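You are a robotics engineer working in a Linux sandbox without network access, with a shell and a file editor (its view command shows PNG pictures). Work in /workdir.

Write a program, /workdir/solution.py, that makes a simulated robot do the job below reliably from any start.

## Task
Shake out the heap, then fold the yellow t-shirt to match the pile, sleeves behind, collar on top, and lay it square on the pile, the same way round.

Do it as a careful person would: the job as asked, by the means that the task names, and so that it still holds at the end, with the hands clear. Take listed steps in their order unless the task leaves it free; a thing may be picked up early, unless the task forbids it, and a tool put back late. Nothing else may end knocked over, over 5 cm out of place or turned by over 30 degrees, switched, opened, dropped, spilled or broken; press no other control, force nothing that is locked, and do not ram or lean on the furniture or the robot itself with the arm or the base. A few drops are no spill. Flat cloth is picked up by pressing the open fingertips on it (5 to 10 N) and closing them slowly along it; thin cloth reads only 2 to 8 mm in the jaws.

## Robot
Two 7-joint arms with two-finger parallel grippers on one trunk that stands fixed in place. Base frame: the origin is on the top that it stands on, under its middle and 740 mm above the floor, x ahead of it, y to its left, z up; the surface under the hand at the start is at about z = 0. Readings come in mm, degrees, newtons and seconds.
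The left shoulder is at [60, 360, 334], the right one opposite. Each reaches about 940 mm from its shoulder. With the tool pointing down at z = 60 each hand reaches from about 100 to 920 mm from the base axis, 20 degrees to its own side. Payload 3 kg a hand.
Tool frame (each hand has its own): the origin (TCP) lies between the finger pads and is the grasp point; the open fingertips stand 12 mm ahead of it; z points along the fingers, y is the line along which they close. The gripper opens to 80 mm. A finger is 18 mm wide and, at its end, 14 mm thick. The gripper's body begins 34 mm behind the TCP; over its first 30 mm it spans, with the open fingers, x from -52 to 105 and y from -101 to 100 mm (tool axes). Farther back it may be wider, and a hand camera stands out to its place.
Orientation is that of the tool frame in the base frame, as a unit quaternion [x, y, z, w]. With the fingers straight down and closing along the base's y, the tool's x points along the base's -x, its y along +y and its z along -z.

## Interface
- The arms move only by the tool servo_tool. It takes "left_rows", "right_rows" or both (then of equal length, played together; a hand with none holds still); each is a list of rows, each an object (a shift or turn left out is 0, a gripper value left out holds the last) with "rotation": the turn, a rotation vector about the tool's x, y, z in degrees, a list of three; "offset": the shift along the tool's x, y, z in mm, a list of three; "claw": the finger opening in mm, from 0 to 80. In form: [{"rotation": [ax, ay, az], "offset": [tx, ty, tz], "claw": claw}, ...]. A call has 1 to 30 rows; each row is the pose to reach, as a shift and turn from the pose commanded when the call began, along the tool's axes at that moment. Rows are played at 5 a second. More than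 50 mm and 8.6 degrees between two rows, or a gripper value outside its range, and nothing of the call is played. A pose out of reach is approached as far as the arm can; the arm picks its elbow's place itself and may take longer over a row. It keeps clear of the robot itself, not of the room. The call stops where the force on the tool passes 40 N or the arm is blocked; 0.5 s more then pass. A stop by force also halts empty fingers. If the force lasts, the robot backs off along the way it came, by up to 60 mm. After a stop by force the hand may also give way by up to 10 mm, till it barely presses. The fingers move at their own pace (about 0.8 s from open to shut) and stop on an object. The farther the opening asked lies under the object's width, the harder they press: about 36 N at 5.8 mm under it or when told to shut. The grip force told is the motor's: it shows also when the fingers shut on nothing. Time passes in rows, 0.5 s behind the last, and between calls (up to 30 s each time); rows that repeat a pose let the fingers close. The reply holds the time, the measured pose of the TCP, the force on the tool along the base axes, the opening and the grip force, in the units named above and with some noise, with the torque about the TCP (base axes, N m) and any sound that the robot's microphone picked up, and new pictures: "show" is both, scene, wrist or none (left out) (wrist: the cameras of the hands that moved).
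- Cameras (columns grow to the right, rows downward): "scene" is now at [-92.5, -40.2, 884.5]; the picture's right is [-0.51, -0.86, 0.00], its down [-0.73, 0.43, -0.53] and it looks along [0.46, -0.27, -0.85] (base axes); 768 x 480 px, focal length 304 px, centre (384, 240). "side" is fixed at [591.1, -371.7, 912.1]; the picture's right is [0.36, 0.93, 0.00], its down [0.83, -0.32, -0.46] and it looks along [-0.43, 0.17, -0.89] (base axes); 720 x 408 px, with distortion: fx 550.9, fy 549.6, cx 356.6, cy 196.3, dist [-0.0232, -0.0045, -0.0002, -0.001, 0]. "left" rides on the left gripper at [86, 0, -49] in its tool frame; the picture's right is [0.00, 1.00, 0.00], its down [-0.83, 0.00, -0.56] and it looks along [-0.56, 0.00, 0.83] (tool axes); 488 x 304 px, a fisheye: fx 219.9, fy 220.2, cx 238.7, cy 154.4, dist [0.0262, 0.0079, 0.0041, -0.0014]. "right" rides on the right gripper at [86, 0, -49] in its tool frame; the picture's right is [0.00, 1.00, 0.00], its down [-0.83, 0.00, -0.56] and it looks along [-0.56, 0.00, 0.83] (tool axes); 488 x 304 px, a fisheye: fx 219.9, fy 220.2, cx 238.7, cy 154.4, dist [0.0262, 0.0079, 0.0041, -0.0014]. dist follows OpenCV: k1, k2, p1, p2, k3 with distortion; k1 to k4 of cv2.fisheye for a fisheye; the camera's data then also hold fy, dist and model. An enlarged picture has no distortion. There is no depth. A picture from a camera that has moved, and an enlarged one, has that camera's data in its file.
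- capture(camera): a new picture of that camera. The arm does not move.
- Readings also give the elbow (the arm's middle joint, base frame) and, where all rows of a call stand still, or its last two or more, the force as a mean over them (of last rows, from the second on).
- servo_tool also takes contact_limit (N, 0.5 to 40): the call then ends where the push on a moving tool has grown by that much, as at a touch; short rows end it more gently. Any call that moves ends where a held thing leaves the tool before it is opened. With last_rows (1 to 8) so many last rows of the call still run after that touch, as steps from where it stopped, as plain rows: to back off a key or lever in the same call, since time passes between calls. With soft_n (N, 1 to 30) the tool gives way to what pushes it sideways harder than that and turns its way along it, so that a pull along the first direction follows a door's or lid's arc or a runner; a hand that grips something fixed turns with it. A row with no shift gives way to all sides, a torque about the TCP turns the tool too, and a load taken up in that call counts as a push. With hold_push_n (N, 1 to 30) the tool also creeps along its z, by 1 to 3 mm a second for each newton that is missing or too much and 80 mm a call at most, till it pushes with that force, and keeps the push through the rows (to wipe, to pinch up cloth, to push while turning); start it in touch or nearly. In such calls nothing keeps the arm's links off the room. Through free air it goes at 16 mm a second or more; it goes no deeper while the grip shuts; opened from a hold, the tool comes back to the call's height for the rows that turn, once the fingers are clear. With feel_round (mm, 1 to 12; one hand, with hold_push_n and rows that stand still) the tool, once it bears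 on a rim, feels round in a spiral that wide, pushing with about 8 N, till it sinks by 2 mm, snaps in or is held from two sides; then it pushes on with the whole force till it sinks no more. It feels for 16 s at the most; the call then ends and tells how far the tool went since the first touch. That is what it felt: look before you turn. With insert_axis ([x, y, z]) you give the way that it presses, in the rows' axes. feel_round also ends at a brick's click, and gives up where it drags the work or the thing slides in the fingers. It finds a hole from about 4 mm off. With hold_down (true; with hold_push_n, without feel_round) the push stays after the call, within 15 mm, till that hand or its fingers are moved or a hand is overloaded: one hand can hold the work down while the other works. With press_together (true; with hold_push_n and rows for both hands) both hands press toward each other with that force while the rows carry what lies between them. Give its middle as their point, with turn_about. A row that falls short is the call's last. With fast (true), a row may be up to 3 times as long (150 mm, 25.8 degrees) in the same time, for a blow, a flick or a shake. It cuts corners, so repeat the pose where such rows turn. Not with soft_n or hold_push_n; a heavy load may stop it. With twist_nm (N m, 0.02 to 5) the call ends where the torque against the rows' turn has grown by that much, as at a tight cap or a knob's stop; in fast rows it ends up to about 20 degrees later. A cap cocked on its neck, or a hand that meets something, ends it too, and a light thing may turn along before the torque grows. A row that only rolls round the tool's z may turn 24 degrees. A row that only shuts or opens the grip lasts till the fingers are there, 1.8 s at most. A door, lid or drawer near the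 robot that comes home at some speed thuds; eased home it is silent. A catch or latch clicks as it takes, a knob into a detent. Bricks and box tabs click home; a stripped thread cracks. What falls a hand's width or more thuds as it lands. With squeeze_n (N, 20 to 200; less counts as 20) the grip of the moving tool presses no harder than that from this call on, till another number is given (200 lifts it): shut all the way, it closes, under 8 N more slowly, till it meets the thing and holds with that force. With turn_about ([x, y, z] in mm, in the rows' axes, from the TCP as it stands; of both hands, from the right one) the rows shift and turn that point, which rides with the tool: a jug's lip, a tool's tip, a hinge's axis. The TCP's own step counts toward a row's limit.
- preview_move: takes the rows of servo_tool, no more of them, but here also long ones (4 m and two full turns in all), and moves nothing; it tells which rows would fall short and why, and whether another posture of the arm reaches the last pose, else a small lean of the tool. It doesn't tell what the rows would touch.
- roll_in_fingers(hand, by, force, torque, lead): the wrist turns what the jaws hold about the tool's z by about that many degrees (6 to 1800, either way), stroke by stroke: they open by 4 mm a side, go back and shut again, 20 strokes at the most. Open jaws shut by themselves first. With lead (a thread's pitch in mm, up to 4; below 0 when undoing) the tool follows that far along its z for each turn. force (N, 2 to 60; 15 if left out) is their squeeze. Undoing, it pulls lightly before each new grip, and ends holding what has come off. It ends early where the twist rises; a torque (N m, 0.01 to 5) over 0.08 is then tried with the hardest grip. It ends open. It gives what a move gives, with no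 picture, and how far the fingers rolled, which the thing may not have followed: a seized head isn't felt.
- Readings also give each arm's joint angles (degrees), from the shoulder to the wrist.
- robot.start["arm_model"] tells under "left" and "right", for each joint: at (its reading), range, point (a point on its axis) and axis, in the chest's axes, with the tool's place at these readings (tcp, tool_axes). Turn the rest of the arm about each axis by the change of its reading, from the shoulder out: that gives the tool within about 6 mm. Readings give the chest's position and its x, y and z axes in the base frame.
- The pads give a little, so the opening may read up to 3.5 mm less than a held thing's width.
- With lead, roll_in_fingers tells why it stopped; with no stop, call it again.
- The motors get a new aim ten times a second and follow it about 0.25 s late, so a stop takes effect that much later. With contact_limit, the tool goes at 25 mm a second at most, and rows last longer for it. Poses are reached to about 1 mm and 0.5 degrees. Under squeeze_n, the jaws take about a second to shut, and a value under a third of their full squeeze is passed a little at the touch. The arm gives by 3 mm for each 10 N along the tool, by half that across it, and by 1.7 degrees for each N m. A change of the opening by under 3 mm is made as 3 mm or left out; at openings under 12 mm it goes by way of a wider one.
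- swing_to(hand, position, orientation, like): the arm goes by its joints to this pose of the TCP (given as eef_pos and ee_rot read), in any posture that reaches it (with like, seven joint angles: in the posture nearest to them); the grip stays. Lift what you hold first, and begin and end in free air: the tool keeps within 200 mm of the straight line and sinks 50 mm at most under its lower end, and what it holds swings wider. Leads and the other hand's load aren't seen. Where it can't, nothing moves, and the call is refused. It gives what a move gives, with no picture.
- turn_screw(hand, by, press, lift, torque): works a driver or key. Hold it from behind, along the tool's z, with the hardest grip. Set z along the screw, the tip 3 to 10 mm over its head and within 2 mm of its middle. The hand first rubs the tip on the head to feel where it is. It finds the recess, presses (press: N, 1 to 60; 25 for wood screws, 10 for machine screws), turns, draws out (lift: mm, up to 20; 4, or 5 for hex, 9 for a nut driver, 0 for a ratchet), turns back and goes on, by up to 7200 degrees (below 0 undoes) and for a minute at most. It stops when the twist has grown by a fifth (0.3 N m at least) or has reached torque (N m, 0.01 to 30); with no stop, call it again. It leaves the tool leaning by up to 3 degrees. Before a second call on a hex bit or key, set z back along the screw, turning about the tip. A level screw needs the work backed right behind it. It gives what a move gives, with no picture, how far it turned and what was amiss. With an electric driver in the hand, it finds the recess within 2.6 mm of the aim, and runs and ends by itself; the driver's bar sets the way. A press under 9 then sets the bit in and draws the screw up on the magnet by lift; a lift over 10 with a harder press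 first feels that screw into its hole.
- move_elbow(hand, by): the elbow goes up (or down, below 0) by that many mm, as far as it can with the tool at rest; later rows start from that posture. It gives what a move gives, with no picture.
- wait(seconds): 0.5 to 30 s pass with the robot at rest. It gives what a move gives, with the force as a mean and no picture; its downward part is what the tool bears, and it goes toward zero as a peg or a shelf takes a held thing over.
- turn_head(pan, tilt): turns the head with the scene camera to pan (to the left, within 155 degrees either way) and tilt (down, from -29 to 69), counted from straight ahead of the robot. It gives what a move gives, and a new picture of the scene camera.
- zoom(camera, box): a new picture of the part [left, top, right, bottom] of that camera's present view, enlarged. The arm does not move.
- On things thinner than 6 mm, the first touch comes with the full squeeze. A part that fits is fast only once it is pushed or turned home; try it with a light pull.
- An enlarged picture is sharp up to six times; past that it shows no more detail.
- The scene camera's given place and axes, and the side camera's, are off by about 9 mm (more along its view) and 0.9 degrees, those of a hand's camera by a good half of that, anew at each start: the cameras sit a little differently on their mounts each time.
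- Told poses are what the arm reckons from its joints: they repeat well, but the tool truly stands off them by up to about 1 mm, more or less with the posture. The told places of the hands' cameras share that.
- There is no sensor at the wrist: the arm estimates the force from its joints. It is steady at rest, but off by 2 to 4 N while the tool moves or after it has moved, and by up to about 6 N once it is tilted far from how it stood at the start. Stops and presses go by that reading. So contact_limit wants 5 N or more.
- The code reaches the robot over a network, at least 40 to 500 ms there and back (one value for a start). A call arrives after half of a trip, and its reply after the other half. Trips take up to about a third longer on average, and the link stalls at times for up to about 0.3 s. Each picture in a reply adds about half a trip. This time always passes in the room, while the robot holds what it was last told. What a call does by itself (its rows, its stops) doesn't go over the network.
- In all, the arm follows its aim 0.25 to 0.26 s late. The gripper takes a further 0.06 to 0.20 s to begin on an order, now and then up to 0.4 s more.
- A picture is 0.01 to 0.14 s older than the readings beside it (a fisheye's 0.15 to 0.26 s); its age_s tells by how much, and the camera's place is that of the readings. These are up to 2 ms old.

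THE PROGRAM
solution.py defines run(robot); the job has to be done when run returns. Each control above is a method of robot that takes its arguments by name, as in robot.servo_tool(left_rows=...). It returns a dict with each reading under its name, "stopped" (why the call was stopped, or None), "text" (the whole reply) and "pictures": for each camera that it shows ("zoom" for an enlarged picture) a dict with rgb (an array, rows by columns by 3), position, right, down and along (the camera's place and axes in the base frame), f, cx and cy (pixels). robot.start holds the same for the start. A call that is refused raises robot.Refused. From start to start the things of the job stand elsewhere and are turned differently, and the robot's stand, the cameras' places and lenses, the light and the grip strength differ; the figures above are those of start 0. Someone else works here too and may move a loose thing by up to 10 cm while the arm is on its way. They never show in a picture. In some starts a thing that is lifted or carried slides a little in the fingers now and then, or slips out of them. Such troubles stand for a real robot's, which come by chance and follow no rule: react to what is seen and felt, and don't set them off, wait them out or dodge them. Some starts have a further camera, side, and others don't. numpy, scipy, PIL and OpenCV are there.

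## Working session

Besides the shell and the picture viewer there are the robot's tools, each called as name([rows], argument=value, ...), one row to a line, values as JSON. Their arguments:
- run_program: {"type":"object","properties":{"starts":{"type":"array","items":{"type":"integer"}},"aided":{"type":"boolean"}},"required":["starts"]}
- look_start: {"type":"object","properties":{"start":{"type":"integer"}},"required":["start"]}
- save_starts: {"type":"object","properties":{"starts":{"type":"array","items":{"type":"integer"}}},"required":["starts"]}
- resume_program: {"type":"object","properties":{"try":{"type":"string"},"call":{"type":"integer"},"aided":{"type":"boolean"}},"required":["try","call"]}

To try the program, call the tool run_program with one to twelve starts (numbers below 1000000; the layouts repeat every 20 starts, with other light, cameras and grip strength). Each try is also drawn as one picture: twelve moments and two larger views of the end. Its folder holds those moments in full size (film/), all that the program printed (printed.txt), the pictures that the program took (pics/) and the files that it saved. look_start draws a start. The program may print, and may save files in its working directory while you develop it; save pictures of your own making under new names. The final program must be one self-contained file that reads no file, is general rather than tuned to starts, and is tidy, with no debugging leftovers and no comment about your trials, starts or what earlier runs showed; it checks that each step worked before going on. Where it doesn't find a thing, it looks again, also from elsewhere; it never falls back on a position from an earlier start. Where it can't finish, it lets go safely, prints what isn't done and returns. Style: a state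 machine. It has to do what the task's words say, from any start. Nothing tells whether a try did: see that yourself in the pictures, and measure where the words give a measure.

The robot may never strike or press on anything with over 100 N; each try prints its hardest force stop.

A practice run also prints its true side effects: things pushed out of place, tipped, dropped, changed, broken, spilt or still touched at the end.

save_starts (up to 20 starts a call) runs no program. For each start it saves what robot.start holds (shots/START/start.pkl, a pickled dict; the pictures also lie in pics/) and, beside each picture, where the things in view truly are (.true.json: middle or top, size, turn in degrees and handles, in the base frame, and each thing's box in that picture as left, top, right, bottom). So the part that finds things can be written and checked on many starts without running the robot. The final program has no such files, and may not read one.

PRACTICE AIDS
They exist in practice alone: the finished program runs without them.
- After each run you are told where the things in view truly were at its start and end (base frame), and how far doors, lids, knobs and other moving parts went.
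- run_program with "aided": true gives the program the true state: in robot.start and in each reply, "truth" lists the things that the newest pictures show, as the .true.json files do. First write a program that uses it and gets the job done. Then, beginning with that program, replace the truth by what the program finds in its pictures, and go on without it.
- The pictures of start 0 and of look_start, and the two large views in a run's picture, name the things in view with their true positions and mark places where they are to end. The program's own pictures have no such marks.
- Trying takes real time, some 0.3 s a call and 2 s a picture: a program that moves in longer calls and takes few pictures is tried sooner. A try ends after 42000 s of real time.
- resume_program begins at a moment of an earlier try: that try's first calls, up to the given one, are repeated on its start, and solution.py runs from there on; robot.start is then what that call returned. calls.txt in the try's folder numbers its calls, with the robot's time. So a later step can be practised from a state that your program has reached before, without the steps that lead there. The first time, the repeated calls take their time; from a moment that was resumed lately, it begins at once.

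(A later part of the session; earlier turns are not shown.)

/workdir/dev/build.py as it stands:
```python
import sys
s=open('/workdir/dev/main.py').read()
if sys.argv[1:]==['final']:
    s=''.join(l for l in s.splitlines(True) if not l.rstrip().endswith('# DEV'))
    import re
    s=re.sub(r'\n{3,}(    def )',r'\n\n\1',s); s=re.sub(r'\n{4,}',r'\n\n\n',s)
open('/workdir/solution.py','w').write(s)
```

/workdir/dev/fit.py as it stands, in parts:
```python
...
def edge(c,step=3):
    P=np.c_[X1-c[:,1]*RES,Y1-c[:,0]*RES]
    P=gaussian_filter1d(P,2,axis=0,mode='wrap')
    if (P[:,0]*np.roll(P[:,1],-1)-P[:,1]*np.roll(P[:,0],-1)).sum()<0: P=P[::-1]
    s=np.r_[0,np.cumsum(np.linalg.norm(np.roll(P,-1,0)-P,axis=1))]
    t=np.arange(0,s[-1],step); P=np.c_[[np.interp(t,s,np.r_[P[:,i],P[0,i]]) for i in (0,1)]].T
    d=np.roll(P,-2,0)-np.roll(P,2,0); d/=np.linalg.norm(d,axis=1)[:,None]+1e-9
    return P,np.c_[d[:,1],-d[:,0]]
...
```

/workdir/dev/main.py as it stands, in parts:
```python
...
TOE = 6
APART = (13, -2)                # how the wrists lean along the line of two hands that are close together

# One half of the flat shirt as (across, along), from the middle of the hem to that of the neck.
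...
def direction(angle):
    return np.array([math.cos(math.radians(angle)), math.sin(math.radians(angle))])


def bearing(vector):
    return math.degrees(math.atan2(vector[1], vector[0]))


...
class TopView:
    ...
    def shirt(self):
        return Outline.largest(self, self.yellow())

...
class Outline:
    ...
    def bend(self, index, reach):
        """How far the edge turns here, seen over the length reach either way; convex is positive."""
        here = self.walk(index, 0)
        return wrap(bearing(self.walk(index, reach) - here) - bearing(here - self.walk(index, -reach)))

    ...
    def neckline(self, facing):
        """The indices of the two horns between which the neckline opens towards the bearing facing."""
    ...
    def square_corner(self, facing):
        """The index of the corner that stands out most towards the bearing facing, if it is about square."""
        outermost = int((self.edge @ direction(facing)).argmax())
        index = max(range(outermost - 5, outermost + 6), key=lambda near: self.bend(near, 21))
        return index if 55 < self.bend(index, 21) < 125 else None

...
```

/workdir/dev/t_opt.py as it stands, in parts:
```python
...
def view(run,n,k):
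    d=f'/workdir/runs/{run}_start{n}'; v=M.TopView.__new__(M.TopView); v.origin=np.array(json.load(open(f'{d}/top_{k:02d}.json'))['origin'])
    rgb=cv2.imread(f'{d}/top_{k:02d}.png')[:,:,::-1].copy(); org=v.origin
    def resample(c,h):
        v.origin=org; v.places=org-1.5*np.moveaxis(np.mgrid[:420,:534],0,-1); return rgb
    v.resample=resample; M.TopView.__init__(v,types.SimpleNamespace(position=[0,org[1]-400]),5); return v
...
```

```bash
cd /workdir; sed -n 700,1014p dev/main.py
```

```text
                if time.time() - self.arms.t0 > 60 * (LIMIT + 12 * (state == self.fold_sides) + 30 * (state == self.lay_on_pile) + 15 * (self.history[-1:] == ['middle'])): return None  # DEV
                return state
        raise Trouble("the shirt lies out of reach")

    def options(self):
        """The moves that the shirt allows as it lies, best first: (hold, places to pinch, state)."""
        outline, last = self.outline, self.history[-1] if self.history else None
        corners = outline.corners(inset=24 + 7 * min(self.misses, 3))
        on_pile = outline.points[self.pile.covers(outline.points, -35)]
        if len(on_pile) > 1000:
            yield "point", (min(on_pile, key=lambda place: distance(place, self.pile.place(-70, -60))),), self.drag_out
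        if last == "fold line":
            yield from self.strip_options()
        if last in ("side", "ends") and outline.area > 100000:
            yield from self.landmark_options()
        match = Match(outline, LAID_ANGLE.get(last))
        say("   match %d angle %d" % (match.score, wrap(match.angle)), ri(match.origin), [[round(float(match.share(e, s)), 1) for e in range(7)] for s in (1, -1)], "print", len(outline.print_points) * 2.25, "area", outline.area)  # DEV
        json.dump([match.score, match.angle, match.origin.tolist()], open(f"fit_{self.looks:02d}.json", "w"))  # DEV
        if match.trusted():
            yield from ((hold, grips, state) for hold, grips, state in self.pattern_options(match, corners)
                        if all(grip is not None for grip in grips) and can_hold(*grips))
        ends = [(a, b) for a in corners for b in corners if can_hold(a[1], b[1]) and distance(a[0], b[0]) > 350]
        if last == "point" and ends:
            a, b = max(ends, key=lambda end: distance(end[0][0], end[1][0]) - 500 * (end[0][2] + end[1][2]))
            yield "ends", (a[1], b[1]), self.spread

        def standing_out(tip):      # what hung lowest in the last move is a sleeve or a corner of the hem
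            offset = tip - outline.points.mean(0)
            return np.linalg.norm(offset) if last is None else offset @ direction(-90 if last == "point" else 0)

        tips = sorted(corners, key=lambda corner: 500 * corner[2] - standing_out(corner[0]))
        places = [place for _, place, _ in tips if can_pinch("right", place)]
        if places:
            yield "point", (places[self.misses // 2 % len(places)],), self.drag_out

    def pattern_options(self, match, corners):
        def hem_corner(side):
            near = [place for tip, place, _ in corners if distance(match.local(tip, side), HEM_CORNER) < 80]
            return near[0] if near else None

        def sleeve_tip(side):
            across, along = np.reshape([match.local(tip, side) for tip, _, _ in corners], (-1, 2)).T
            outward = np.where((along > 160) & (along < LENGTH), across, 0)
            return corners[outward.argmax()][1] if outward.max(initial=0) > HEM_CORNER[0] + 25 else None

        def shoulder(across):
            return match.inside_edge(across, np.interp(across, PATTERN[6:3:-1, 0], PATTERN[6:3:-1, 1]))

        for across in range(135, 60, -10):
            yield "side", (shoulder(across), hem_corner(1)), self.turn_over
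        yield "side", (sleeve_tip(1), hem_corner(1)), self.turn_over
        for side in (1, -1):
            yield "diagonal", (sleeve_tip(side), hem_corner(-side)), self.spread
        for side in (1, -1):
            yield "sleeves", (sleeve_tip(side), sleeve_tip(-side)), self.spread

    def landmark_options(self):
        """The shirt lies open, collar to the left: holds are measured from its neckline and far hem corner."""
        outline = self.outline
        horns = outline.neckline(90)
        if horns is None:
            return
        corner = outline.square_corner(bearing(outline.points.mean(0) - outline.edge[list(horns)].mean(0)) + 50)
        say("   landmarks", horns, corner, "print", len(outline.print_points) * 2.25, "area", outline.area)  # DEV
        if corner is None:
            return
        hold, across, state = (("fold line", FOLD_LINE * self.pile.width, self.fold_sides) if outline.showing_print()
                               else ("side", 120, self.turn_over))
        grips = outline.inside(horns[0], (44 - across) / 0.89), outline.inside(corner, across - 150)
        if all(grip is not None for grip in grips) and can_hold(*grips) and 386 - 0.6 * across < distance(*grips) < 390:
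            yield hold, grips, state

    def strip_options(self):
        """Both sides are folded in: a neat strip is taken across its middle."""
        strip = Oblong(self.outline)
        flanks = np.array([strip.flanks(level) for level in np.linspace(70, strip.length - 35, 7)])
        widths, horns = np.ptp(flanks, axis=1), self.outline.neckline(strip.heading + 180)
        collar = None if horns is None else (self.outline.edge[list(horns)].mean(0) - strip.middle) @ direction(strip.heading + 90)
        say("   strip %.0f x %.0f heading %.0f fill %.2f collar %s" % (strip.length, strip.width, strip.heading, strip.fill, collar), ri(strip.middle), flanks.round().tolist())  # DEV
        if strip.length > LENGTH - 15 and widths.min() > 135 and strip.width < self.pile.width + 20:
            level = self.pile.length + 4
            middle = strip.place(level - strip.length / 2, strip.flanks(level).mean())
            half = direction(strip.heading + 90) * MIDDLE_SPAN / 2
            if can_pinch("left", middle + half) and can_pinch("right", middle - half):
                yield "middle", (middle + half, middle - half), self.lay_on_pile

    # ---- moving the cloth

    def opening(self):
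        """Wider after each pinch that has failed."""
        if self.hold == "middle" and self.variant % 2: return 74  # DEV
        return OPENING.get(self.hold, 34) + 5 * min(self.misses, 2)

    def take(self, lift_to, height, heading):
        """Pinches the two grips and lifts them over the place lift_to."""
        left, right = self.grips
        begin = wrap(bearing(left - right), 90)
        yaws = np.array([begin - 180, min(begin, bearing(right - BASE["right"]) + 195)])
        leans = [np.zeros(2), np.zeros(2)]
        if left[1] > self.border - 110:     # keeps the gripper's body off the pile
            yaws[0], leans[0] = -90, direction(-90) * 12
        if distance(right, BASE["right"]) < 295:
            yaws[1], leans[1] = bearing(right - BASE["right"]), easing_lean("right", right, 60)
        left, right = places = [self.outline.foothold(place, yaw, self.opening()) for place, yaw in zip(self.grips, yaws)]
        span, begin = distance(left, right), wrap(bearing(left - right), 90)
        say("   foothold", ri(left - self.grips[0]), ri(right - self.grips[1]), "yaws", ri(yaws))  # DEV
        self.arms.pinch({hand: pose(hand, place, 0, yaw, lean)
                         for hand, place, yaw, lean in zip(HANDS, places, yaws, leans)}, self.opening())
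        waypoints = [self.arms.shifted(HANDS, [0, 0, 25])]
        for part, level in ((0.1, 110), (0.35, 0.5 * height), (0.7, 0.8 * height), (1, height)):
            middle = (left + right) / 2 * (1 - part) + np.multiply(lift_to, part)
            half = direction(begin + (heading - begin) * part) * span / 2
            turned = yaws * (1 - part) + np.array([heading - 180, heading]) * part
            waypoints.append({"left": pose("left", middle + half, level, turned[0]),
                              "right": pose("right", middle - half, level, turned[1])})
        self.arms.move(*waypoints)
        self.arms.check_hold()

    def moved(self):
        self.history.append(self.hold)
        self.misses = 0
        return self.inspect

    def drag_down(self, span, start_x, height, end):
        """Lays the hanging cloth out by drawing it over the table towards the robot."""
        begin = np.array([start_x, end[1]])
        slope = [pair(begin + (end - begin) * part, height + (24 - height) * min(1, 1.06 * part), span, 95 + 5 * part)
                 for part in np.linspace(0, 1, 15)]
        self.arms.move(slope[0], slope[0], *slope)
        self.arms.check_hold()
        self.arms.release(HANDS)

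    def drag_out(self):
        """Lifts the shirt by one point, shakes it out and lays it down lengthwise."""
        place, = self.grips
        yaw = bearing(place - BASE["right"])
        place = self.outline.foothold(place, yaw, self.opening())
        floor = self.pile_height + 30 if self.pile.covers(place, 45) else 0
        self.arms.pinch({"right": pose("right", place, floor, yaw, easing_lean("right", place, 60))}, self.opening())
        self.arms.move(self.arms.shifted(["right"], [0, 0, 30 + 3 * floor]),
                       {"right": pose("right", (410, 0.8 * place[1] - 110), 220 + 3 * floor, 0)},
                       {"right": pose("right", (420, -560), 560, 0)})
        self.arms.shake()
        self.trail_right()
        return self.moved()

    def trail_right(self):
        self.arms.move({"right": pose("right", (420, -625), 530, 0)},
                       {"right": pose("right", (420, self.border - 85), 40, 0)})
        self.arms.release(["right"])

    def spread(self):
        """Lifts the shirt by two corners, pulls them taut, shakes it and lays it out."""
        middle = np.array([450.0, self.border - 275])
        self.take(middle, 440, 90)
        span = self.arms.pull_taut(middle, 440, 90, longest=515, slack=12)
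        self.arms.shake()
        if span > 400:
            self.drag_down(span, 625, 350, np.array([255, self.border - 35 - span / 2]))
        else:
            self.drag_down(span, 625, 400, np.array([260, middle[1] - 40]))
        return self.moved()

    def turn_over(self):
        """Lifts the shirt by its far side and lays it flat, other face up."""
        middle = np.array([420.0, self.border - 305])
        self.take(middle, 435, 90)
        span = self.arms.pull_taut(middle, 435, 90, longest=420, slack=6)
        self.arms.shake()
        self.drag_down(span, 640, 410, np.array([235, middle[1]]))
        self.undone = "the shirt is not folded"
        return self.moved()

    def fold_sides(self):
        """Folds both sides behind the shirt, which lies front up.

        Lifted along one fold line, that side hangs behind it. The other side is laid on the
        table, and the body is then laid back over it.
        """
        heading, width = 119, 2 * FOLD_LINE * self.pile.width
        outward = direction(heading - 90)
        end = np.array([434, min(-292, self.pile_edge - 235)]) + outward * (width / 2 - 9)
        to_flank, to_tip = width / 2 + HEM_CORNER[0] - 3, width / 2 + SLEEVE_TIP[0] - 3
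        flank = to_flank - 2 * width + 2     # where the free flank has to lie, from the end
        begin = end + outward * (flank + 1.7 * (to_tip + 15 - to_flank))
        clear = begin + [-70, -70]
        self.take(clear, to_tip + 60, 105)
        span = self.arms.pull_taut(clear, to_tip + 60, 105, longest=395, slack=5)
        self.arms.shake()
        turn = flank - (to_flank - width) - 8
        path = [(turn * (1 - part), 22 + (width - 22) * (1 - part) + 30 * math.sin(math.pi * part))
                for part in np.linspace(0, 1, 9)]
        top = pair(begin, to_tip + 15, span, heading)
        waypoints = [pair(end + outward * shift, height, span, heading)
                     for shift, height in [(flank - 8, to_flank), path[0], *path]]
        for poses in waypoints:     # keeps the gripper's body off the pile
            position, rotation = poses["left"]
            lean = np.interp(position[2], [40, 120], [10, 0]) * direction(heading + 180)
            poses["left"] = position, leaning(lean) * rotation
        self.arms.move(pair(begin, to_tip + 45, span, heading), top, top, top, *waypoints, stride=30)
        self.arms.check_hold()
        self.arms.release(HANDS, 30)
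        self.undone = "the shirt is not folded in half and laid on the pile"
        return self.moved()

    def lay_on_pile(self):
        """Lifts the strip across its middle, so that it hangs doubled, and draws it onto the pile, collar on top."""
        self.find_pile()
        left, right = self.grips
        self.arms.pinch(close_pair((left + right) / 2, 0, MIDDLE_SPAN, bearing(left - right)), self.opening())
        self.carry_to_pile()
        self.arms.release(HANDS, 30, 0.7 * direction(self.pile.heading))
        self.moved()
        return self.check_pile

    def carry_to_pile(self):
        left, right = self.grips
        begin, middle = bearing(left - right), (left + right) / 2
        pile, top, heading = self.pile, self.pile_height + 11, self.pile.heading + 90
        ridge = self.opening() / 2 - 7      # how far the cloth in the jaws reaches beyond the TCP
        hang, toe = pile.length + 4 - ridge, TOE
        lift = [close_pair(middle, height, MIDDLE_SPAN, begin, 0, toe * min(1, height / 100)) for height in (40, 80, 130)]
        middle = middle + direction(begin + 15) * 30
        self.arms.move(*lift, close_pair(middle, hang + 15, MIDDLE_SPAN, begin, 0, toe), stride=25)
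        self.arms.check_hold()
        self.arms.snap("hang")  # DEV

        near, far = -pile.length / 2 - 25, pile.length / 2 - ridge - 8
        over = pile.place(near)
        ahead = lean_ahead(over, top + hang, MIDDLE_SPAN, heading, toe)
        if self.arms.left_swivel() > 25:
            self.arms.call("move_elbow", hand="left", by=100)
        for parts in ((0.2, 0.4), (0.55,), (0.7,), (0.85,), (1, 1, 1)):
            self.arms.move(*(close_pair(middle + (over - middle) * part, hang + 15 + top * min(1, 2 * part), MIDDLE_SPAN,
                                        begin + (heading - begin) * min(1, 1.3 * part), ahead * part ** 2, toe)
                             for part in parts), stride=30)
        self.arms.check_hold()
        self.arms.snap("over")  # DEV
        for angle in np.radians([8, 22, 36, 50, 64, 78, 90]):      # in short calls, or the left elbow swings out
            place = pile.place(near + (far - near) * math.sin(angle))
            height = top + 33 + (hang - 48) * math.cos(angle)
            ahead = lean_ahead(place, height, MIDDLE_SPAN, heading, toe)
            self.arms.move(close_pair(place, height, MIDDLE_SPAN, heading, ahead, toe), stride=30)
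        self.arms.check_hold()
        self.arms.snap("down")  # DEV

    def check_pile(self):
        """Measures the folded shirt against the pile; one that is not neat is folded anew."""
        x, y = self.pile.middle
        flaw = self.flaw(self.view((x, y - 40, 480), -90, self.pile_height + 29))
        self.arms.photograph((x + 20, y - 260, 300), -90, 10)  # DEV
        say("flaw", flaw)  # DEV
        self.undone = flaw and f"the folded shirt {flaw}"
        return self.inspect if flaw and len(self.history) < MAX_MOVES - 8 else None

    def flaw(self, view):
        """What is wrong with the shirt on the pile, or None."""
        outline, pile = view.shirt(), self.pile
        if outline is None or view.top_of_pile() is not None:
            return "does not cover the pile"
        edge = (outline.edge - pile.middle) @ turn_matrix(pile.heading)
        normals = outline.normals @ turn_matrix(pile.heading)
        ways = np.array([[-1, 0], [1, 0], [0, -1], [0, 1]])
        beyond = edge @ ways.T - np.abs(ways) @ [pile.length + 8, pile.width + 8] / 2
        outermost = beyond.max(0)
        usual = np.array([np.median(side[facing > 0.7]) for side, facing in zip(beyond.T, (normals @ ways.T).T)])
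        horns = outline.neckline(pile.heading + 180)
        say("final outermost", ri(outermost), "usual", ri(usual), "fill %.2f" % (outline.area / np.ptp(edge, axis=0).prod()), "collar", horns and ri(edge[list(horns)].mean(0)))  # DEV
        if np.abs(outermost).max() > 20 or np.abs(usual).max() > 20:
            return "is not square on the pile"
        if np.abs(outermost.reshape(2, 2).sum(1)).max() > 21:
            return "is not of the pile's size"
        if (outermost - usual)[1:].max() > 13:
            return "has a part that sticks out"
        if horns is None or abs(edge[list(horns), 1].mean()) > 20 or not outline.showing_print():
            return "does not show its collar in the middle on top"
        return None

    # ---- trouble

    def recover(self):
        """Puts down what the hands still hold, on the free part of the table, and looks again."""
        arms = self.arms
        holding = arms.holding()
        keeper = "right" if "right" in holding else "left" if holding else None
        if keeper and arms.pose(keeper)[0][2] < 80:
            keeper = None
        free = [hand for hand in HANDS if hand != keeper]
        low = [hand for hand in free if arms.pose(hand)[0][2] < HOVER - 20]
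        arms.shut -= set(free)
        arms.move(arms.shifted(free, 0), arms.shifted(free, 0), claw=45, may_stop=True)
        if low:
            arms.release(low)
        if keeper == "right":
            arms.park_left()
            self.trail_right()
            self.history.append("point")
        elif keeper == "left":
            arms.swing("right", pose("right", (400, -640), 400, 0))
            arms.move({"left": pose("left", (400, -220), 450, -90)}, {"left": pose("left", (380, -320), 60, -90)})
            arms.release(["left"])
        return self.inspect if self.pile else self.survey

    def give_up(self):
        """Lets go where the hands are."""
        try:
            self.arms.release(HANDS)
        except Trouble as trouble:
            print("letting go:", trouble)
        return None


def run(robot):
    global LOG; LOG = open("log.txt", "w")  # DEV
    Job(robot).run()
```

```bash
cd /workdir; cat dev/t_opt.py; LOG=1 python3 dev/t_opt.py 017 19.5:side 2>&1 | tail; grep -n "look 5" -A6 runs/017_start19/log.txt | cut -c1-250
```

```text
"""python3 dev/t_opt.py RUN start.look[:last] ... : what the present policy would choose on saved top views."""
import sys,glob,json,time,numpy as np,cv2,io,os,types
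sys.path.insert(0,'/workdir/dev')
import main as M
os.makedirs('/tmp/w',exist_ok=True); os.chdir('/tmp/w')
def view(run,n,k):
    d=f'/workdir/runs/{run}_start{n}'; v=M.TopView.__new__(M.TopView); v.origin=np.array(json.load(open(f'{d}/top_{k:02d}.json'))['origin'])
    rgb=cv2.imread(f'{d}/top_{k:02d}.png')[:,:,::-1].copy(); org=v.origin
    def resample(c,h):
        v.origin=org; v.places=org-1.5*np.moveaxis(np.mgrid[:420,:534],0,-1); return rgb
    v.resample=resample; M.TopView.__init__(v,types.SimpleNamespace(position=[0,org[1]-400]),5); return v
if __name__=='__main__':
    ims=[]
    for a in sys.argv[2:]:
        a,_,last=a.partition(':'); n,k=map(int,a.split('.')); M.LOG=io.StringIO(); os.system('rm -f fit_00.json')
        job=M.Job(types.SimpleNamespace(start={})); job.border=-70; job.pile=M.Oblong.__new__(M.Oblong); job.pile.__dict__.update(width=181,length=221,middle=np.array([420.,100]),heading=0); job.variant=int(os.environ.get('V',0))
        job.history=[last.replace('_',' ')] if last else []
        v=view(sys.argv[1],n,k); job.view=lambda *a:v; job.arms.t0=time.time(); job.inspect(); o=job.outline
        im=np.clip(v.rgb*(230/np.percentile(v.rgb,99)),0,255).astype(np.uint8)
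        px=lambda q:tuple(((v.origin-q)/1.5)[::-1].round().astype(int).tolist())
        sc,an,org=json.load(open('fit_00.json')) if os.path.exists('fit_00.json') else (0,0,[0,0])
        cv2.polylines(im,[np.array([px(q) for q in np.vstack([M.PATTERN,M.PATTERN[::-1]*[-1,1]])@M.turn_matrix(an).T+org])],True,(0,0,255),1)
        g=job.grips; yaw=M.bearing(g[0]-g[1]) if len(g)>1 else M.bearing(g[0]-M.BASE['right'])
        for q,c in zip(g[::-1],((255,0,0),(0,160,0))):
            f=o.foothold(q,yaw,34); cv2.circle(im,px(q),2,(0,0,0),-1)
            for sg in(-1,1): cv2.circle(im,px(f+sg*20*M.direction(yaw+90)),5,c,-1)
        cv2.putText(im,'%s %s %d'%(a,job.hold,sc),(5,30),0,1,(255,255,255),2)
        ims.append(cv2.resize(im,None,fx=.6,fy=.6,interpolation=cv2.INTER_AREA))
        if os.environ.get('LOG'): print(a,M.LOG.getvalue())
    ims+=[np.zeros_like(ims[0])]*(-len(ims)%6)
    cv2.imwrite('/tmp/a.png',np.vstack([np.hstack(ims[i:i+6]) for i in range(0,len(ims),6)])[:,:,::-1])
19.5    landmarks (np.int64(76), np.int64(113)) None print 4430.25 area 117855.0
   match 1137 angle 15 [401, -547] [[0.2, 0.4, 0.8, 0.9, 0.9, 0.9, 0.9], [0.8, 0.2, 0.0, 0.0, 0.0, 0.6, 0.6]] print 4430.25 area 117855.0
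   -> side [[436, -160], [488, -487]]

94:look 5 [([[253, -585, 6], [500, -495, 2], [546, -188, 1], [296, -256, 10]], [290, -147, 2], 0.79, 22.0)]
95-   landmarks (np.int64(76), np.int64(113)) None print 4430.25 area 117855.0
96-   match 1087 angle 15 [401, -547] [[0.2, 0.4, 0.8, 0.9, 0.9, 0.9, 0.9], [0.8, 0.2, 0.0, 0.0, 0.0, 0.6, 0.6]] print 4430.25 area 117855.0
97-   -> side [[436, -160], [488, -487]]
98-TURN_OVER
99-   foothold [0, -1] [-7, 0] yaws [-90, 99]
100-  swing_to  r3228 s207 l[450,380,300] w45.4 f[0,-2,0] q[-32,-29,28] el[6,281,646] r[481,-488,130] w44.6 f[-1,-1,0] q[-12,4,-5] el[163,-389,643] 
```

```bash
cd /workdir; python3 - <<'E'
import sys; sys.path.insert(0,'dev')
import t_opt as T, main as M, numpy as np, cv2
v=T.view('017',19,5); o=v.shirt()
h=o.neckline(90); print(h, o.edge[list(h)])
f=M.bearing(o.points.mean(0)-o.edge[list(h)].mean(0))+50
i=int((o.edge@M.direction(f)).argmax()); print(f,i,o.edge[i],[round(o.bend(k,21)) for k in range(i-8,i+9)])
cv2.imwrite('/tmp/a.png',cv2.resize(v.rgb[:,:,::-1],None,fx=1.5,fy=1.5))
E
```

```text
(np.int64(76), np.int64(113)) [[ 336.30488855 -126.95614682]
 [ 233.6339564  -155.81713821]]
-18.757363353636407 357 [ 508.99126386 -498.00221072] [10, 20, 32, 42, 49, 53, 55, 53, 48, 39, 30, 24, 21, 19, 15, 11, 8]
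```

View /tmp/a.png

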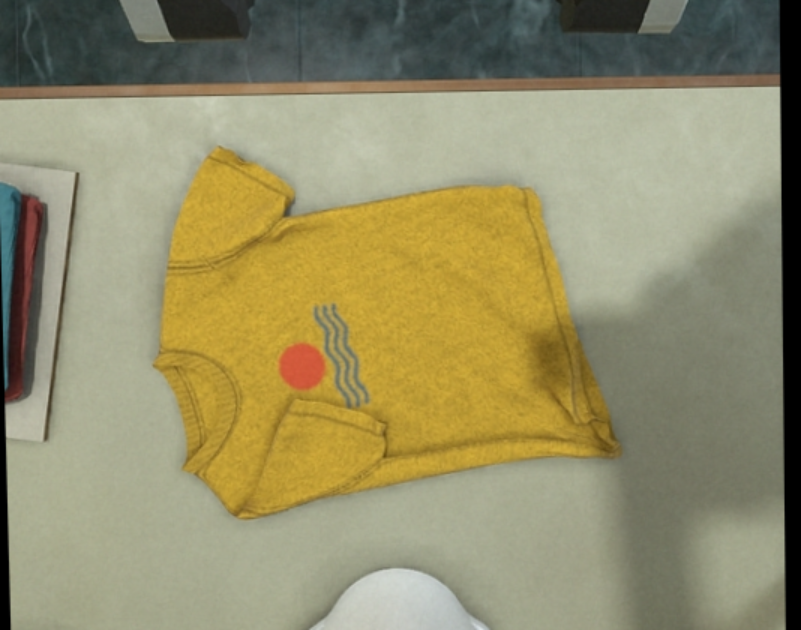

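```bash
cd /workdir; python3 - <<'E'
s=open('dev/main.py').read()
s=s.replace("return index if 55 < self.bend(index, 21) < 125 else None","return index if 48 < self.bend(index, 21) < 125 else None")
s=s.replace("TOE = 6\n","TOE = 6                         # how far the fingers of such hands turn towards each other once lifted\n")
a="TOE = 6                         # how far the fingers of such hands turn towards each other once lifted\n"
b="APART = (13, -2)                # how the wrists lean along the line of two hands that are close together\n"
s=s.replace(a+b,b+a)
open('dev/main.py','w').write(s)
E
LOG=1 python3 dev/t_opt.py 017 19.5:side 2>&1 | tail -4; python3 dev/build.py; python3 -m py_compile solution.py; cp dev/main.py dev/main_020.py
```

```text
19.5    landmarks (np.int64(76), np.int64(113)) 355 print 4430.25 area 117855.0
   -> fold line [[373, -154], [433, -503]]
```

run_program(starts=[40,41,42,43,44,45,46,47,48,49,50,51], aided=true)

```text
start 40: the program ran to its end; ended at 280 s after 104 calls; force stops 0; side effects: none; picture: runs/020_start40/film.png
truly, at the start (base frame, mm): yellow t-shirt middle [351.0, -322.0, 32.0], its own corners (two of the hem, then the upper outer ends) [[355.0, -401.0, 1.0], [347.0, -329.0, 1.0], [449.0, -273.0, 1.0], [274.0, -377.0, 1.0]], the middle of its top edge [373.0, -238.0, 5.0], 21% lying open; folded teal t-shirt middle [420.0, 117.0, 39.0], turned 103.0 degrees; folded red t-shirt middle [409.0, 105.0, 18.0], turned 100.0 degrees; clothes board middle [416.0, 112.0, 4.0], turned 102.0 degrees
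truly, at the end (base frame, mm): yellow t-shirt middle [423.0, -354.0, 15.0], its own corners (two of the hem, then the upper outer ends) [[442.0, -573.0, 2.0], [344.0, -516.0, 2.0], [434.0, -259.0, 4.0], [480.0, -370.0, 1.0]], the middle of its top edge [464.0, -166.0, 4.0], 38% lying open; folded teal t-shirt middle [420.0, 117.0, 39.0], turned 103.0 degrees; folded red t-shirt middle [409.0, 105.0, 18.0], turned 100.0 degrees; clothes board middle [416.0, 112.0, 4.0], turned 102.0 degrees
spread: the cloth is not in the fingers
Not done: the shirt is not folded

start 41: the program ran to its end; ended at 286 s after 108 calls; force stops 0; side effects: none; picture: runs/020_start41/film.png
truly, at the start (base frame, mm): yellow t-shirt middle [373.0, -325.0, 35.0], its own corners (two of the hem, then the upper outer ends) [[417.0, -332.0, 1.0], [367.0, -352.0, 2.0], [257.0, -334.0, 1.0], [413.0, -267.0, 1.0]], the middle of its top edge [343.0, -324.0, 56.0], 18% lying open; folded teal t-shirt middle [393.0, 162.0, 39.0], turned 91.0 degrees; folded red t-shirt middle [383.0, 158.0, 18.0], turned 88.0 degrees
truly, at the end (base frame, mm): yellow t-shirt middle [336.0, -263.0, 8.0], its own corners (two of the hem, then the upper outer ends) [[404.0, -289.0, 9.0], [306.0, -497.0, 2.0], [513.0, -372.0, 1.0], [285.0, -65.0, 2.0]], the middle of its top edge [422.0, -142.0, 2.0], 60% lying open; folded teal t-shirt middle [393.0, 162.0, 39.0], turned 91.0 degrees; folded red t-shirt middle [383.0, 158.0, 18.0], turned 88.0 degrees; clothes board middle [388.0, 158.0, 4.0], turned 90.0 degrees
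drag_out: stopped in row 15 (right hand): the held thing left the tool; the commanded pose is now the measured one
Not done: the shirt is not folded

start 42: the program ran to its end; ended at 257 s after 100 calls; force stops 0; side effects: none; picture: runs/020_start42/film.png
truly, at the start (base frame, mm): yellow t-shirt middle [351.0, -322.0, 32.0], its own corners (two of the hem, then the upper outer ends) [[355.0, -401.0, 1.0], [347.0, -329.0, 1.0], [449.0, -273.0, 1.0], [274.0, -377.0, 1.0]], the middle of its top edge [373.0, -238.0, 5.0], 21% lying open; folded teal t-shirt middle [369.0, 38.0, 39.0], turned 76.0 degrees; folded red t-shirt middle [359.0, 38.0, 18.0], turned 73.0 degrees; clothes board middle [363.0, 35.0, 4.0], turned 75.0 degrees
truly, at the end (base frame, mm): yellow t-shirt middle [389.0, -370.0, 18.0], its own corners (two of the hem, then the upper outer ends) [[398.0, -431.0, 9.0], [399.0, -542.0, 1.0], [392.0, -563.0, 7.0], [435.0, -136.0, 13.0]], the middle of its top edge [404.0, -363.0, 9.0], 32% lying open; folded teal t-shirt middle [369.0, 38.0, 39.0], turned 76.0 degrees; folded red t-shirt middle [359.0, 38.0, 18.0], turned 73.0 degrees
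Not done: the shirt is not shaken out

start 43: the program ran to its end; ended at 280 s after 136 calls; force stops 2, the hardest at 54 N; side effects: none; picture: runs/020_start43/film.png
truly, at the start (base frame, mm): yellow t-shirt middle [369.0, -328.0, 32.0], its own corners (two of the hem, then the upper outer ends) [[365.0, -249.0, 1.0], [373.0, -321.0, 1.0], [271.0, -377.0, 1.0], [446.0, -273.0, 1.0]], the middle of its top edge [347.0, -412.0, 5.0], 20% lying open; folded teal t-shirt middle [422.0, 75.0, 39.0], turned 68.0 degrees; folded red t-shirt middle [413.0, 71.0, 18.0], turned 65.0 degrees; clothes board middle [415.0, 73.0, 4.0], turned 66.0 degrees
truly, at the end (base frame, mm): yellow t-shirt middle [443.0, -358.0, 17.0], its own corners (two of the hem, then the upper outer ends) [[462.0, -536.0, 9.0], [557.0, -550.0, 14.0], [399.0, -348.0, 1.0], [422.0, -352.0, 55.0]], the middle of its top edge [392.0, -197.0, 5.0], 40% lying open; folded teal t-shirt middle [422.0, 75.0, 39.0], turned 68.0 degrees; folded red t-shirt middle [413.0, 71.0, 18.0], turned 65.0 degrees; clothes board middle [415.0, 73.0, 4.0], turned 66.0 degrees
Not done: the folded shirt is not square on the pile

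start 44: the program ran to its end; ended at 284 s after 135 calls; force stops 0; side effects: none; picture: runs/020_start44/film.png
truly, at the start (base frame, mm): yellow t-shirt middle [373.0, -325.0, 35.0], its own corners (two of the hem, then the upper outer ends) [[417.0, -332.0, 1.0], [367.0, -352.0, 2.0], [257.0, -335.0, 1.0], [413.0, -267.0, 1.0]], the middle of its top edge [343.0, -325.0, 56.0], 18% lying open; folded teal t-shirt middle [409.0, 111.0, 39.0], turned 99.0 degrees; folded red t-shirt middle [397.0, 100.0, 18.0], turned 96.0 degrees; clothes board middle [404.0, 106.0, 4.0], turned 97.0 degrees
truly, at the end (base frame, mm): yellow t-shirt middle [449.0, -335.0, 17.0], its own corners (two of the hem, then the upper outer ends) [[393.0, -508.0, 11.0], [511.0, -536.0, 5.0], [407.0, -324.0, 1.0], [353.0, -330.0, 1.0]], the middle of its top edge [416.0, -149.0, 2.0], 39% lying open; folded teal t-shirt middle [409.0, 111.0, 39.0], turned 99.0 degrees; folded red t-shirt middle [397.0, 100.0, 18.0], turned 96.0 degrees; clothes board middle [404.0, 106.0, 4.0], turned 97.0 degrees
Not done: the folded shirt is not of the pile's size

start 45: the program ran to its end; ended at 308 s after 132 calls; force stops 0; side effects: none; picture: runs/020_start45/film.png
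truly, at the start (base frame, mm): yellow t-shirt middle [351.0, -322.0, 32.0], its own corners (two of the hem, then the upper outer ends) [[355.0, -401.0, 1.0], [347.0, -329.0, 1.0], [449.0, -273.0, 1.0], [274.0, -377.0, 1.0]], the middle of its top edge [373.0, -238.0, 5.0], 21% lying open; folded teal t-shirt middle [373.0, 139.0, 39.0], turned 112.0 degrees; folded red t-shirt middle [365.0, 131.0, 18.0], turned 109.0 degrees; clothes board middle [370.0, 133.0, 4.0], turned 111.0 degrees
truly, at the end (base frame, mm): yellow t-shirt middle [375.0, 133.0, 64.0], its own corners (two of the hem, then the upper outer ends) [[317.0, 41.0, 56.0], [294.0, 126.0, 57.0], [336.0, 61.0, 76.0], [314.0, 140.0, 57.0]], the middle of its top edge [266.0, 83.0, 51.0], 27% lying open; folded teal t-shirt middle [373.0, 139.0, 39.0], turned 112.0 degrees; folded red t-shirt middle [365.0, 131.0, 18.0], turned 109.0 degrees; clothes board middle [370.0, 133.0, 4.0], turned 111.0 degrees

start 46: the program ran to its end; ended at 294 s after 100 calls; force stops 0; side effects: none; picture: runs/020_start46/film.png
truly, at the start (base frame, mm): yellow t-shirt middle [347.0, -325.0, 35.0], its own corners (two of the hem, then the upper outer ends) [[303.0, -318.0, 1.0], [353.0, -298.0, 2.0], [463.0, -316.0, 1.0], [307.0, -383.0, 1.0]], the middle of its top edge [377.0, -326.0, 56.0], 18% lying open; folded teal t-shirt middle [417.0, 143.0, 39.0], turned 109.0 degrees; folded red t-shirt middle [409.0, 133.0, 18.0], turned 107.0 degrees; clothes board middle [414.0, 137.0, 4.0], turned 108.0 degrees
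truly, at the end (base frame, mm): yellow t-shirt middle [328.0, -351.0, 7.0], its own corners (two of the hem, then the upper outer ends) [[442.0, -363.0, 9.0], [325.0, -618.0, 7.0], [538.0, -412.0, 5.0], [210.0, -125.0, 7.0]], the middle of its top edge [380.0, -203.0, 2.0], 58% lying open; folded teal t-shirt middle [417.0, 143.0, 39.0], turned 109.0 degrees; folded red t-shirt middle [409.0, 133.0, 18.0], turned 107.0 degrees; clothes board middle [414.0, 137.0, 4.0], turned 108.0 degrees
Not done: the shirt is not shaken out

start 47: the program ran to its end; ended at 254 s after 99 calls; force stops 0; side effects: none; picture: runs/020_start47/film.png
truly, at the start (base frame, mm): yellow t-shirt middle [347.0, -325.0, 35.0], its own corners (two of the hem, then the upper outer ends) [[303.0, -318.0, 1.0], [353.0, -298.0, 2.0], [463.0, -316.0, 1.0], [307.0, -383.0, 1.0]], the middle of its top edge [377.0, -326.0, 56.0], 18% lying open; folded teal t-shirt middle [383.0, 138.0, 39.0], turned 114.0 degrees; folded red t-shirt middle [376.0, 131.0, 18.0], turned 111.0 degrees; clothes board middle [381.0, 132.0, 4.0], turned 112.0 degrees
truly, at the end (base frame, mm): yellow t-shirt middle [408.0, -407.0, 13.0], its own corners (two of the hem, then the upper outer ends) [[450.0, -414.0, 49.0], [421.0, -163.0, 9.0], [429.0, -358.0, 12.0], [501.0, -538.0, 1.0]], the middle of its top edge [368.0, -540.0, 2.0], 50% lying open; folded teal t-shirt middle [383.0, 138.0, 39.0], turned 114.0 degrees; folded red t-shirt middle [376.0, 131.0, 18.0], turned 111.0 degrees; clothes board middle [381.0, 132.0, 4.0], turned 112.0 degrees
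spread: the cloth is not in the fingers
Not done: the shirt is not shaken out

start 48: the program ran to its end; ended at 303 s after 134 calls; force stops 0; side effects: none; picture: runs/020_start48/film.png
truly, at the start (base frame, mm): yellow t-shirt middle [369.0, -328.0, 32.0], its own corners (two of the hem, then the upper outer ends) [[365.0, -249.0, 1.0], [373.0, -321.0, 1.0], [271.0, -377.0, 1.0], [446.0, -273.0, 1.0]], the middle of its top edge [347.0, -412.0, 5.0], 20% lying open; folded teal t-shirt middle [444.0, 93.0, 39.0], turned 87.0 degrees; folded red t-shirt middle [434.0, 93.0, 18.0], turned 84.0 degrees; clothes board middle [438.0, 89.0, 4.0], turned 86.0 degrees
truly, at the end (base frame, mm): yellow t-shirt middle [434.0, -364.0, 14.0], its own corners (two of the hem, then the upper outer ends) [[426.0, -541.0, 7.0], [541.0, -587.0, 14.0], [437.0, -361.0, 1.0], [422.0, -315.0, 25.0]], the middle of its top edge [380.0, -209.0, 2.0], 44% lying open; folded teal t-shirt middle [444.0, 93.0, 39.0], turned 87.0 degrees; folded red t-shirt middle [434.0, 93.0, 18.0], turned 84.0 degrees; clothes board middle [438.0, 89.0, 4.0], turned 86.0 degrees
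Not done: the folded shirt does not show its collar in the middle on top

start 49: the program ran to its end; ended at 269 s after 119 calls; force stops 1, the hardest at 54 N; side effects: none; picture: runs/020_start49/film.png
truly, at the start (base frame, mm): yellow t-shirt middle [347.0, -325.0, 35.0], its own corners (two of the hem, then the upper outer ends) [[303.0, -318.0, 1.0], [353.0, -298.0, 2.0], [463.0, -316.0, 1.0], [307.0, -383.0, 1.0]], the middle of its top edge [377.0, -326.0, 56.0], 18% lying open; folded teal t-shirt middle [370.0, 58.0, 39.0], turned 60.0 degrees; folded red t-shirt middle [361.0, 55.0, 18.0], turned 57.0 degrees; clothes board middle [363.0, 57.0, 4.0], turned 59.0 degrees
truly, at the end (base frame, mm): yellow t-shirt middle [373.0, 53.0, 64.0], its own corners (two of the hem, then the upper outer ends) [[271.0, 77.0, 65.0], [302.0, 124.0, 59.0], [309.0, 21.0, 71.0], [347.0, 109.0, 59.0]], the middle of its top edge [270.0, 105.0, 63.0], 26% lying open; folded teal t-shirt middle [370.0, 58.0, 39.0], turned 60.0 degrees; folded red t-shirt middle [361.0, 55.0, 18.0], turned 57.0 degrees; clothes board middle [363.0, 57.0, 4.0], turned 59.0 degrees

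start 50: the program ran to its end; ended at 326 s after 134 calls; force stops 0; side effects: none; picture: runs/020_start50/film.png
truly, at the start (base frame, mm): yellow t-shirt middle [369.0, -328.0, 32.0], its own corners (two of the hem, then the upper outer ends) [[365.0, -249.0, 1.0], [373.0, -321.0, 1.0], [271.0, -377.0, 1.0], [446.0, -273.0, 1.0]], the middle of its top edge [347.0, -412.0, 5.0], 20% lying open; folded teal t-shirt middle [433.0, 101.0, 39.0], turned 78.0 degrees; folded red t-shirt middle [423.0, 102.0, 18.0], turned 75.0 degrees; clothes board middle [427.0, 98.0, 4.0], turned 76.0 degrees
truly, at the end (base frame, mm): yellow t-shirt middle [451.0, -360.0, 16.0], its own corners (two of the hem, then the upper outer ends) [[418.0, -535.0, 2.0], [562.0, -558.0, 3.0], [384.0, -345.0, 8.0], [345.0, -332.0, 1.0]], the middle of its top edge [407.0, -209.0, 4.0], 41% lying open; folded teal t-shirt middle [433.0, 101.0, 39.0], turned 78.0 degrees; folded red t-shirt middle [423.0, 102.0, 18.0], turned 75.0 degrees; clothes board middle [427.0, 98.0, 4.0], turned 76.0 degrees
Not done: the folded shirt is not square on the pile

start 51: the program ran to its end; ended at 246 s after 118 calls; force stops 0; side effects: none; picture: runs/020_start51/film.png
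truly, at the start (base frame, mm): yellow t-shirt middle [369.0, -328.0, 32.0], its own corners (two of the hem, then the upper outer ends) [[365.0, -249.0, 1.0], [373.0, -321.0, 1.0], [271.0, -377.0, 1.0], [446.0, -273.0, 1.0]], the middle of its top edge [347.0, -412.0, 5.0], 20% lying open; folded teal t-shirt middle [423.0, 61.0, 39.0], turned 93.0 degrees; folded red t-shirt middle [412.0, 56.0, 18.0], turned 90.0 degrees; clothes board middle [418.0, 56.0, 4.0], turned 91.0 degrees
truly, at the end (base frame, mm): yellow t-shirt middle [427.0, 61.0, 63.0], its own corners (two of the hem, then the upper outer ends) [[332.0, 21.0, 67.0], [327.0, 97.0, 59.0], [376.0, 5.0, 64.0], [385.0, 112.0, 59.0]], the middle of its top edge [317.0, 40.0, 62.0], 26% lying open; folded teal t-shirt middle [423.0, 61.0, 39.0], turned 93.0 degrees; folded red t-shirt middle [412.0, 56.0, 18.0], turned 90.0 degrees; clothes board middle [418.0, 56.0, 4.0], turned 91.0 degrees
```

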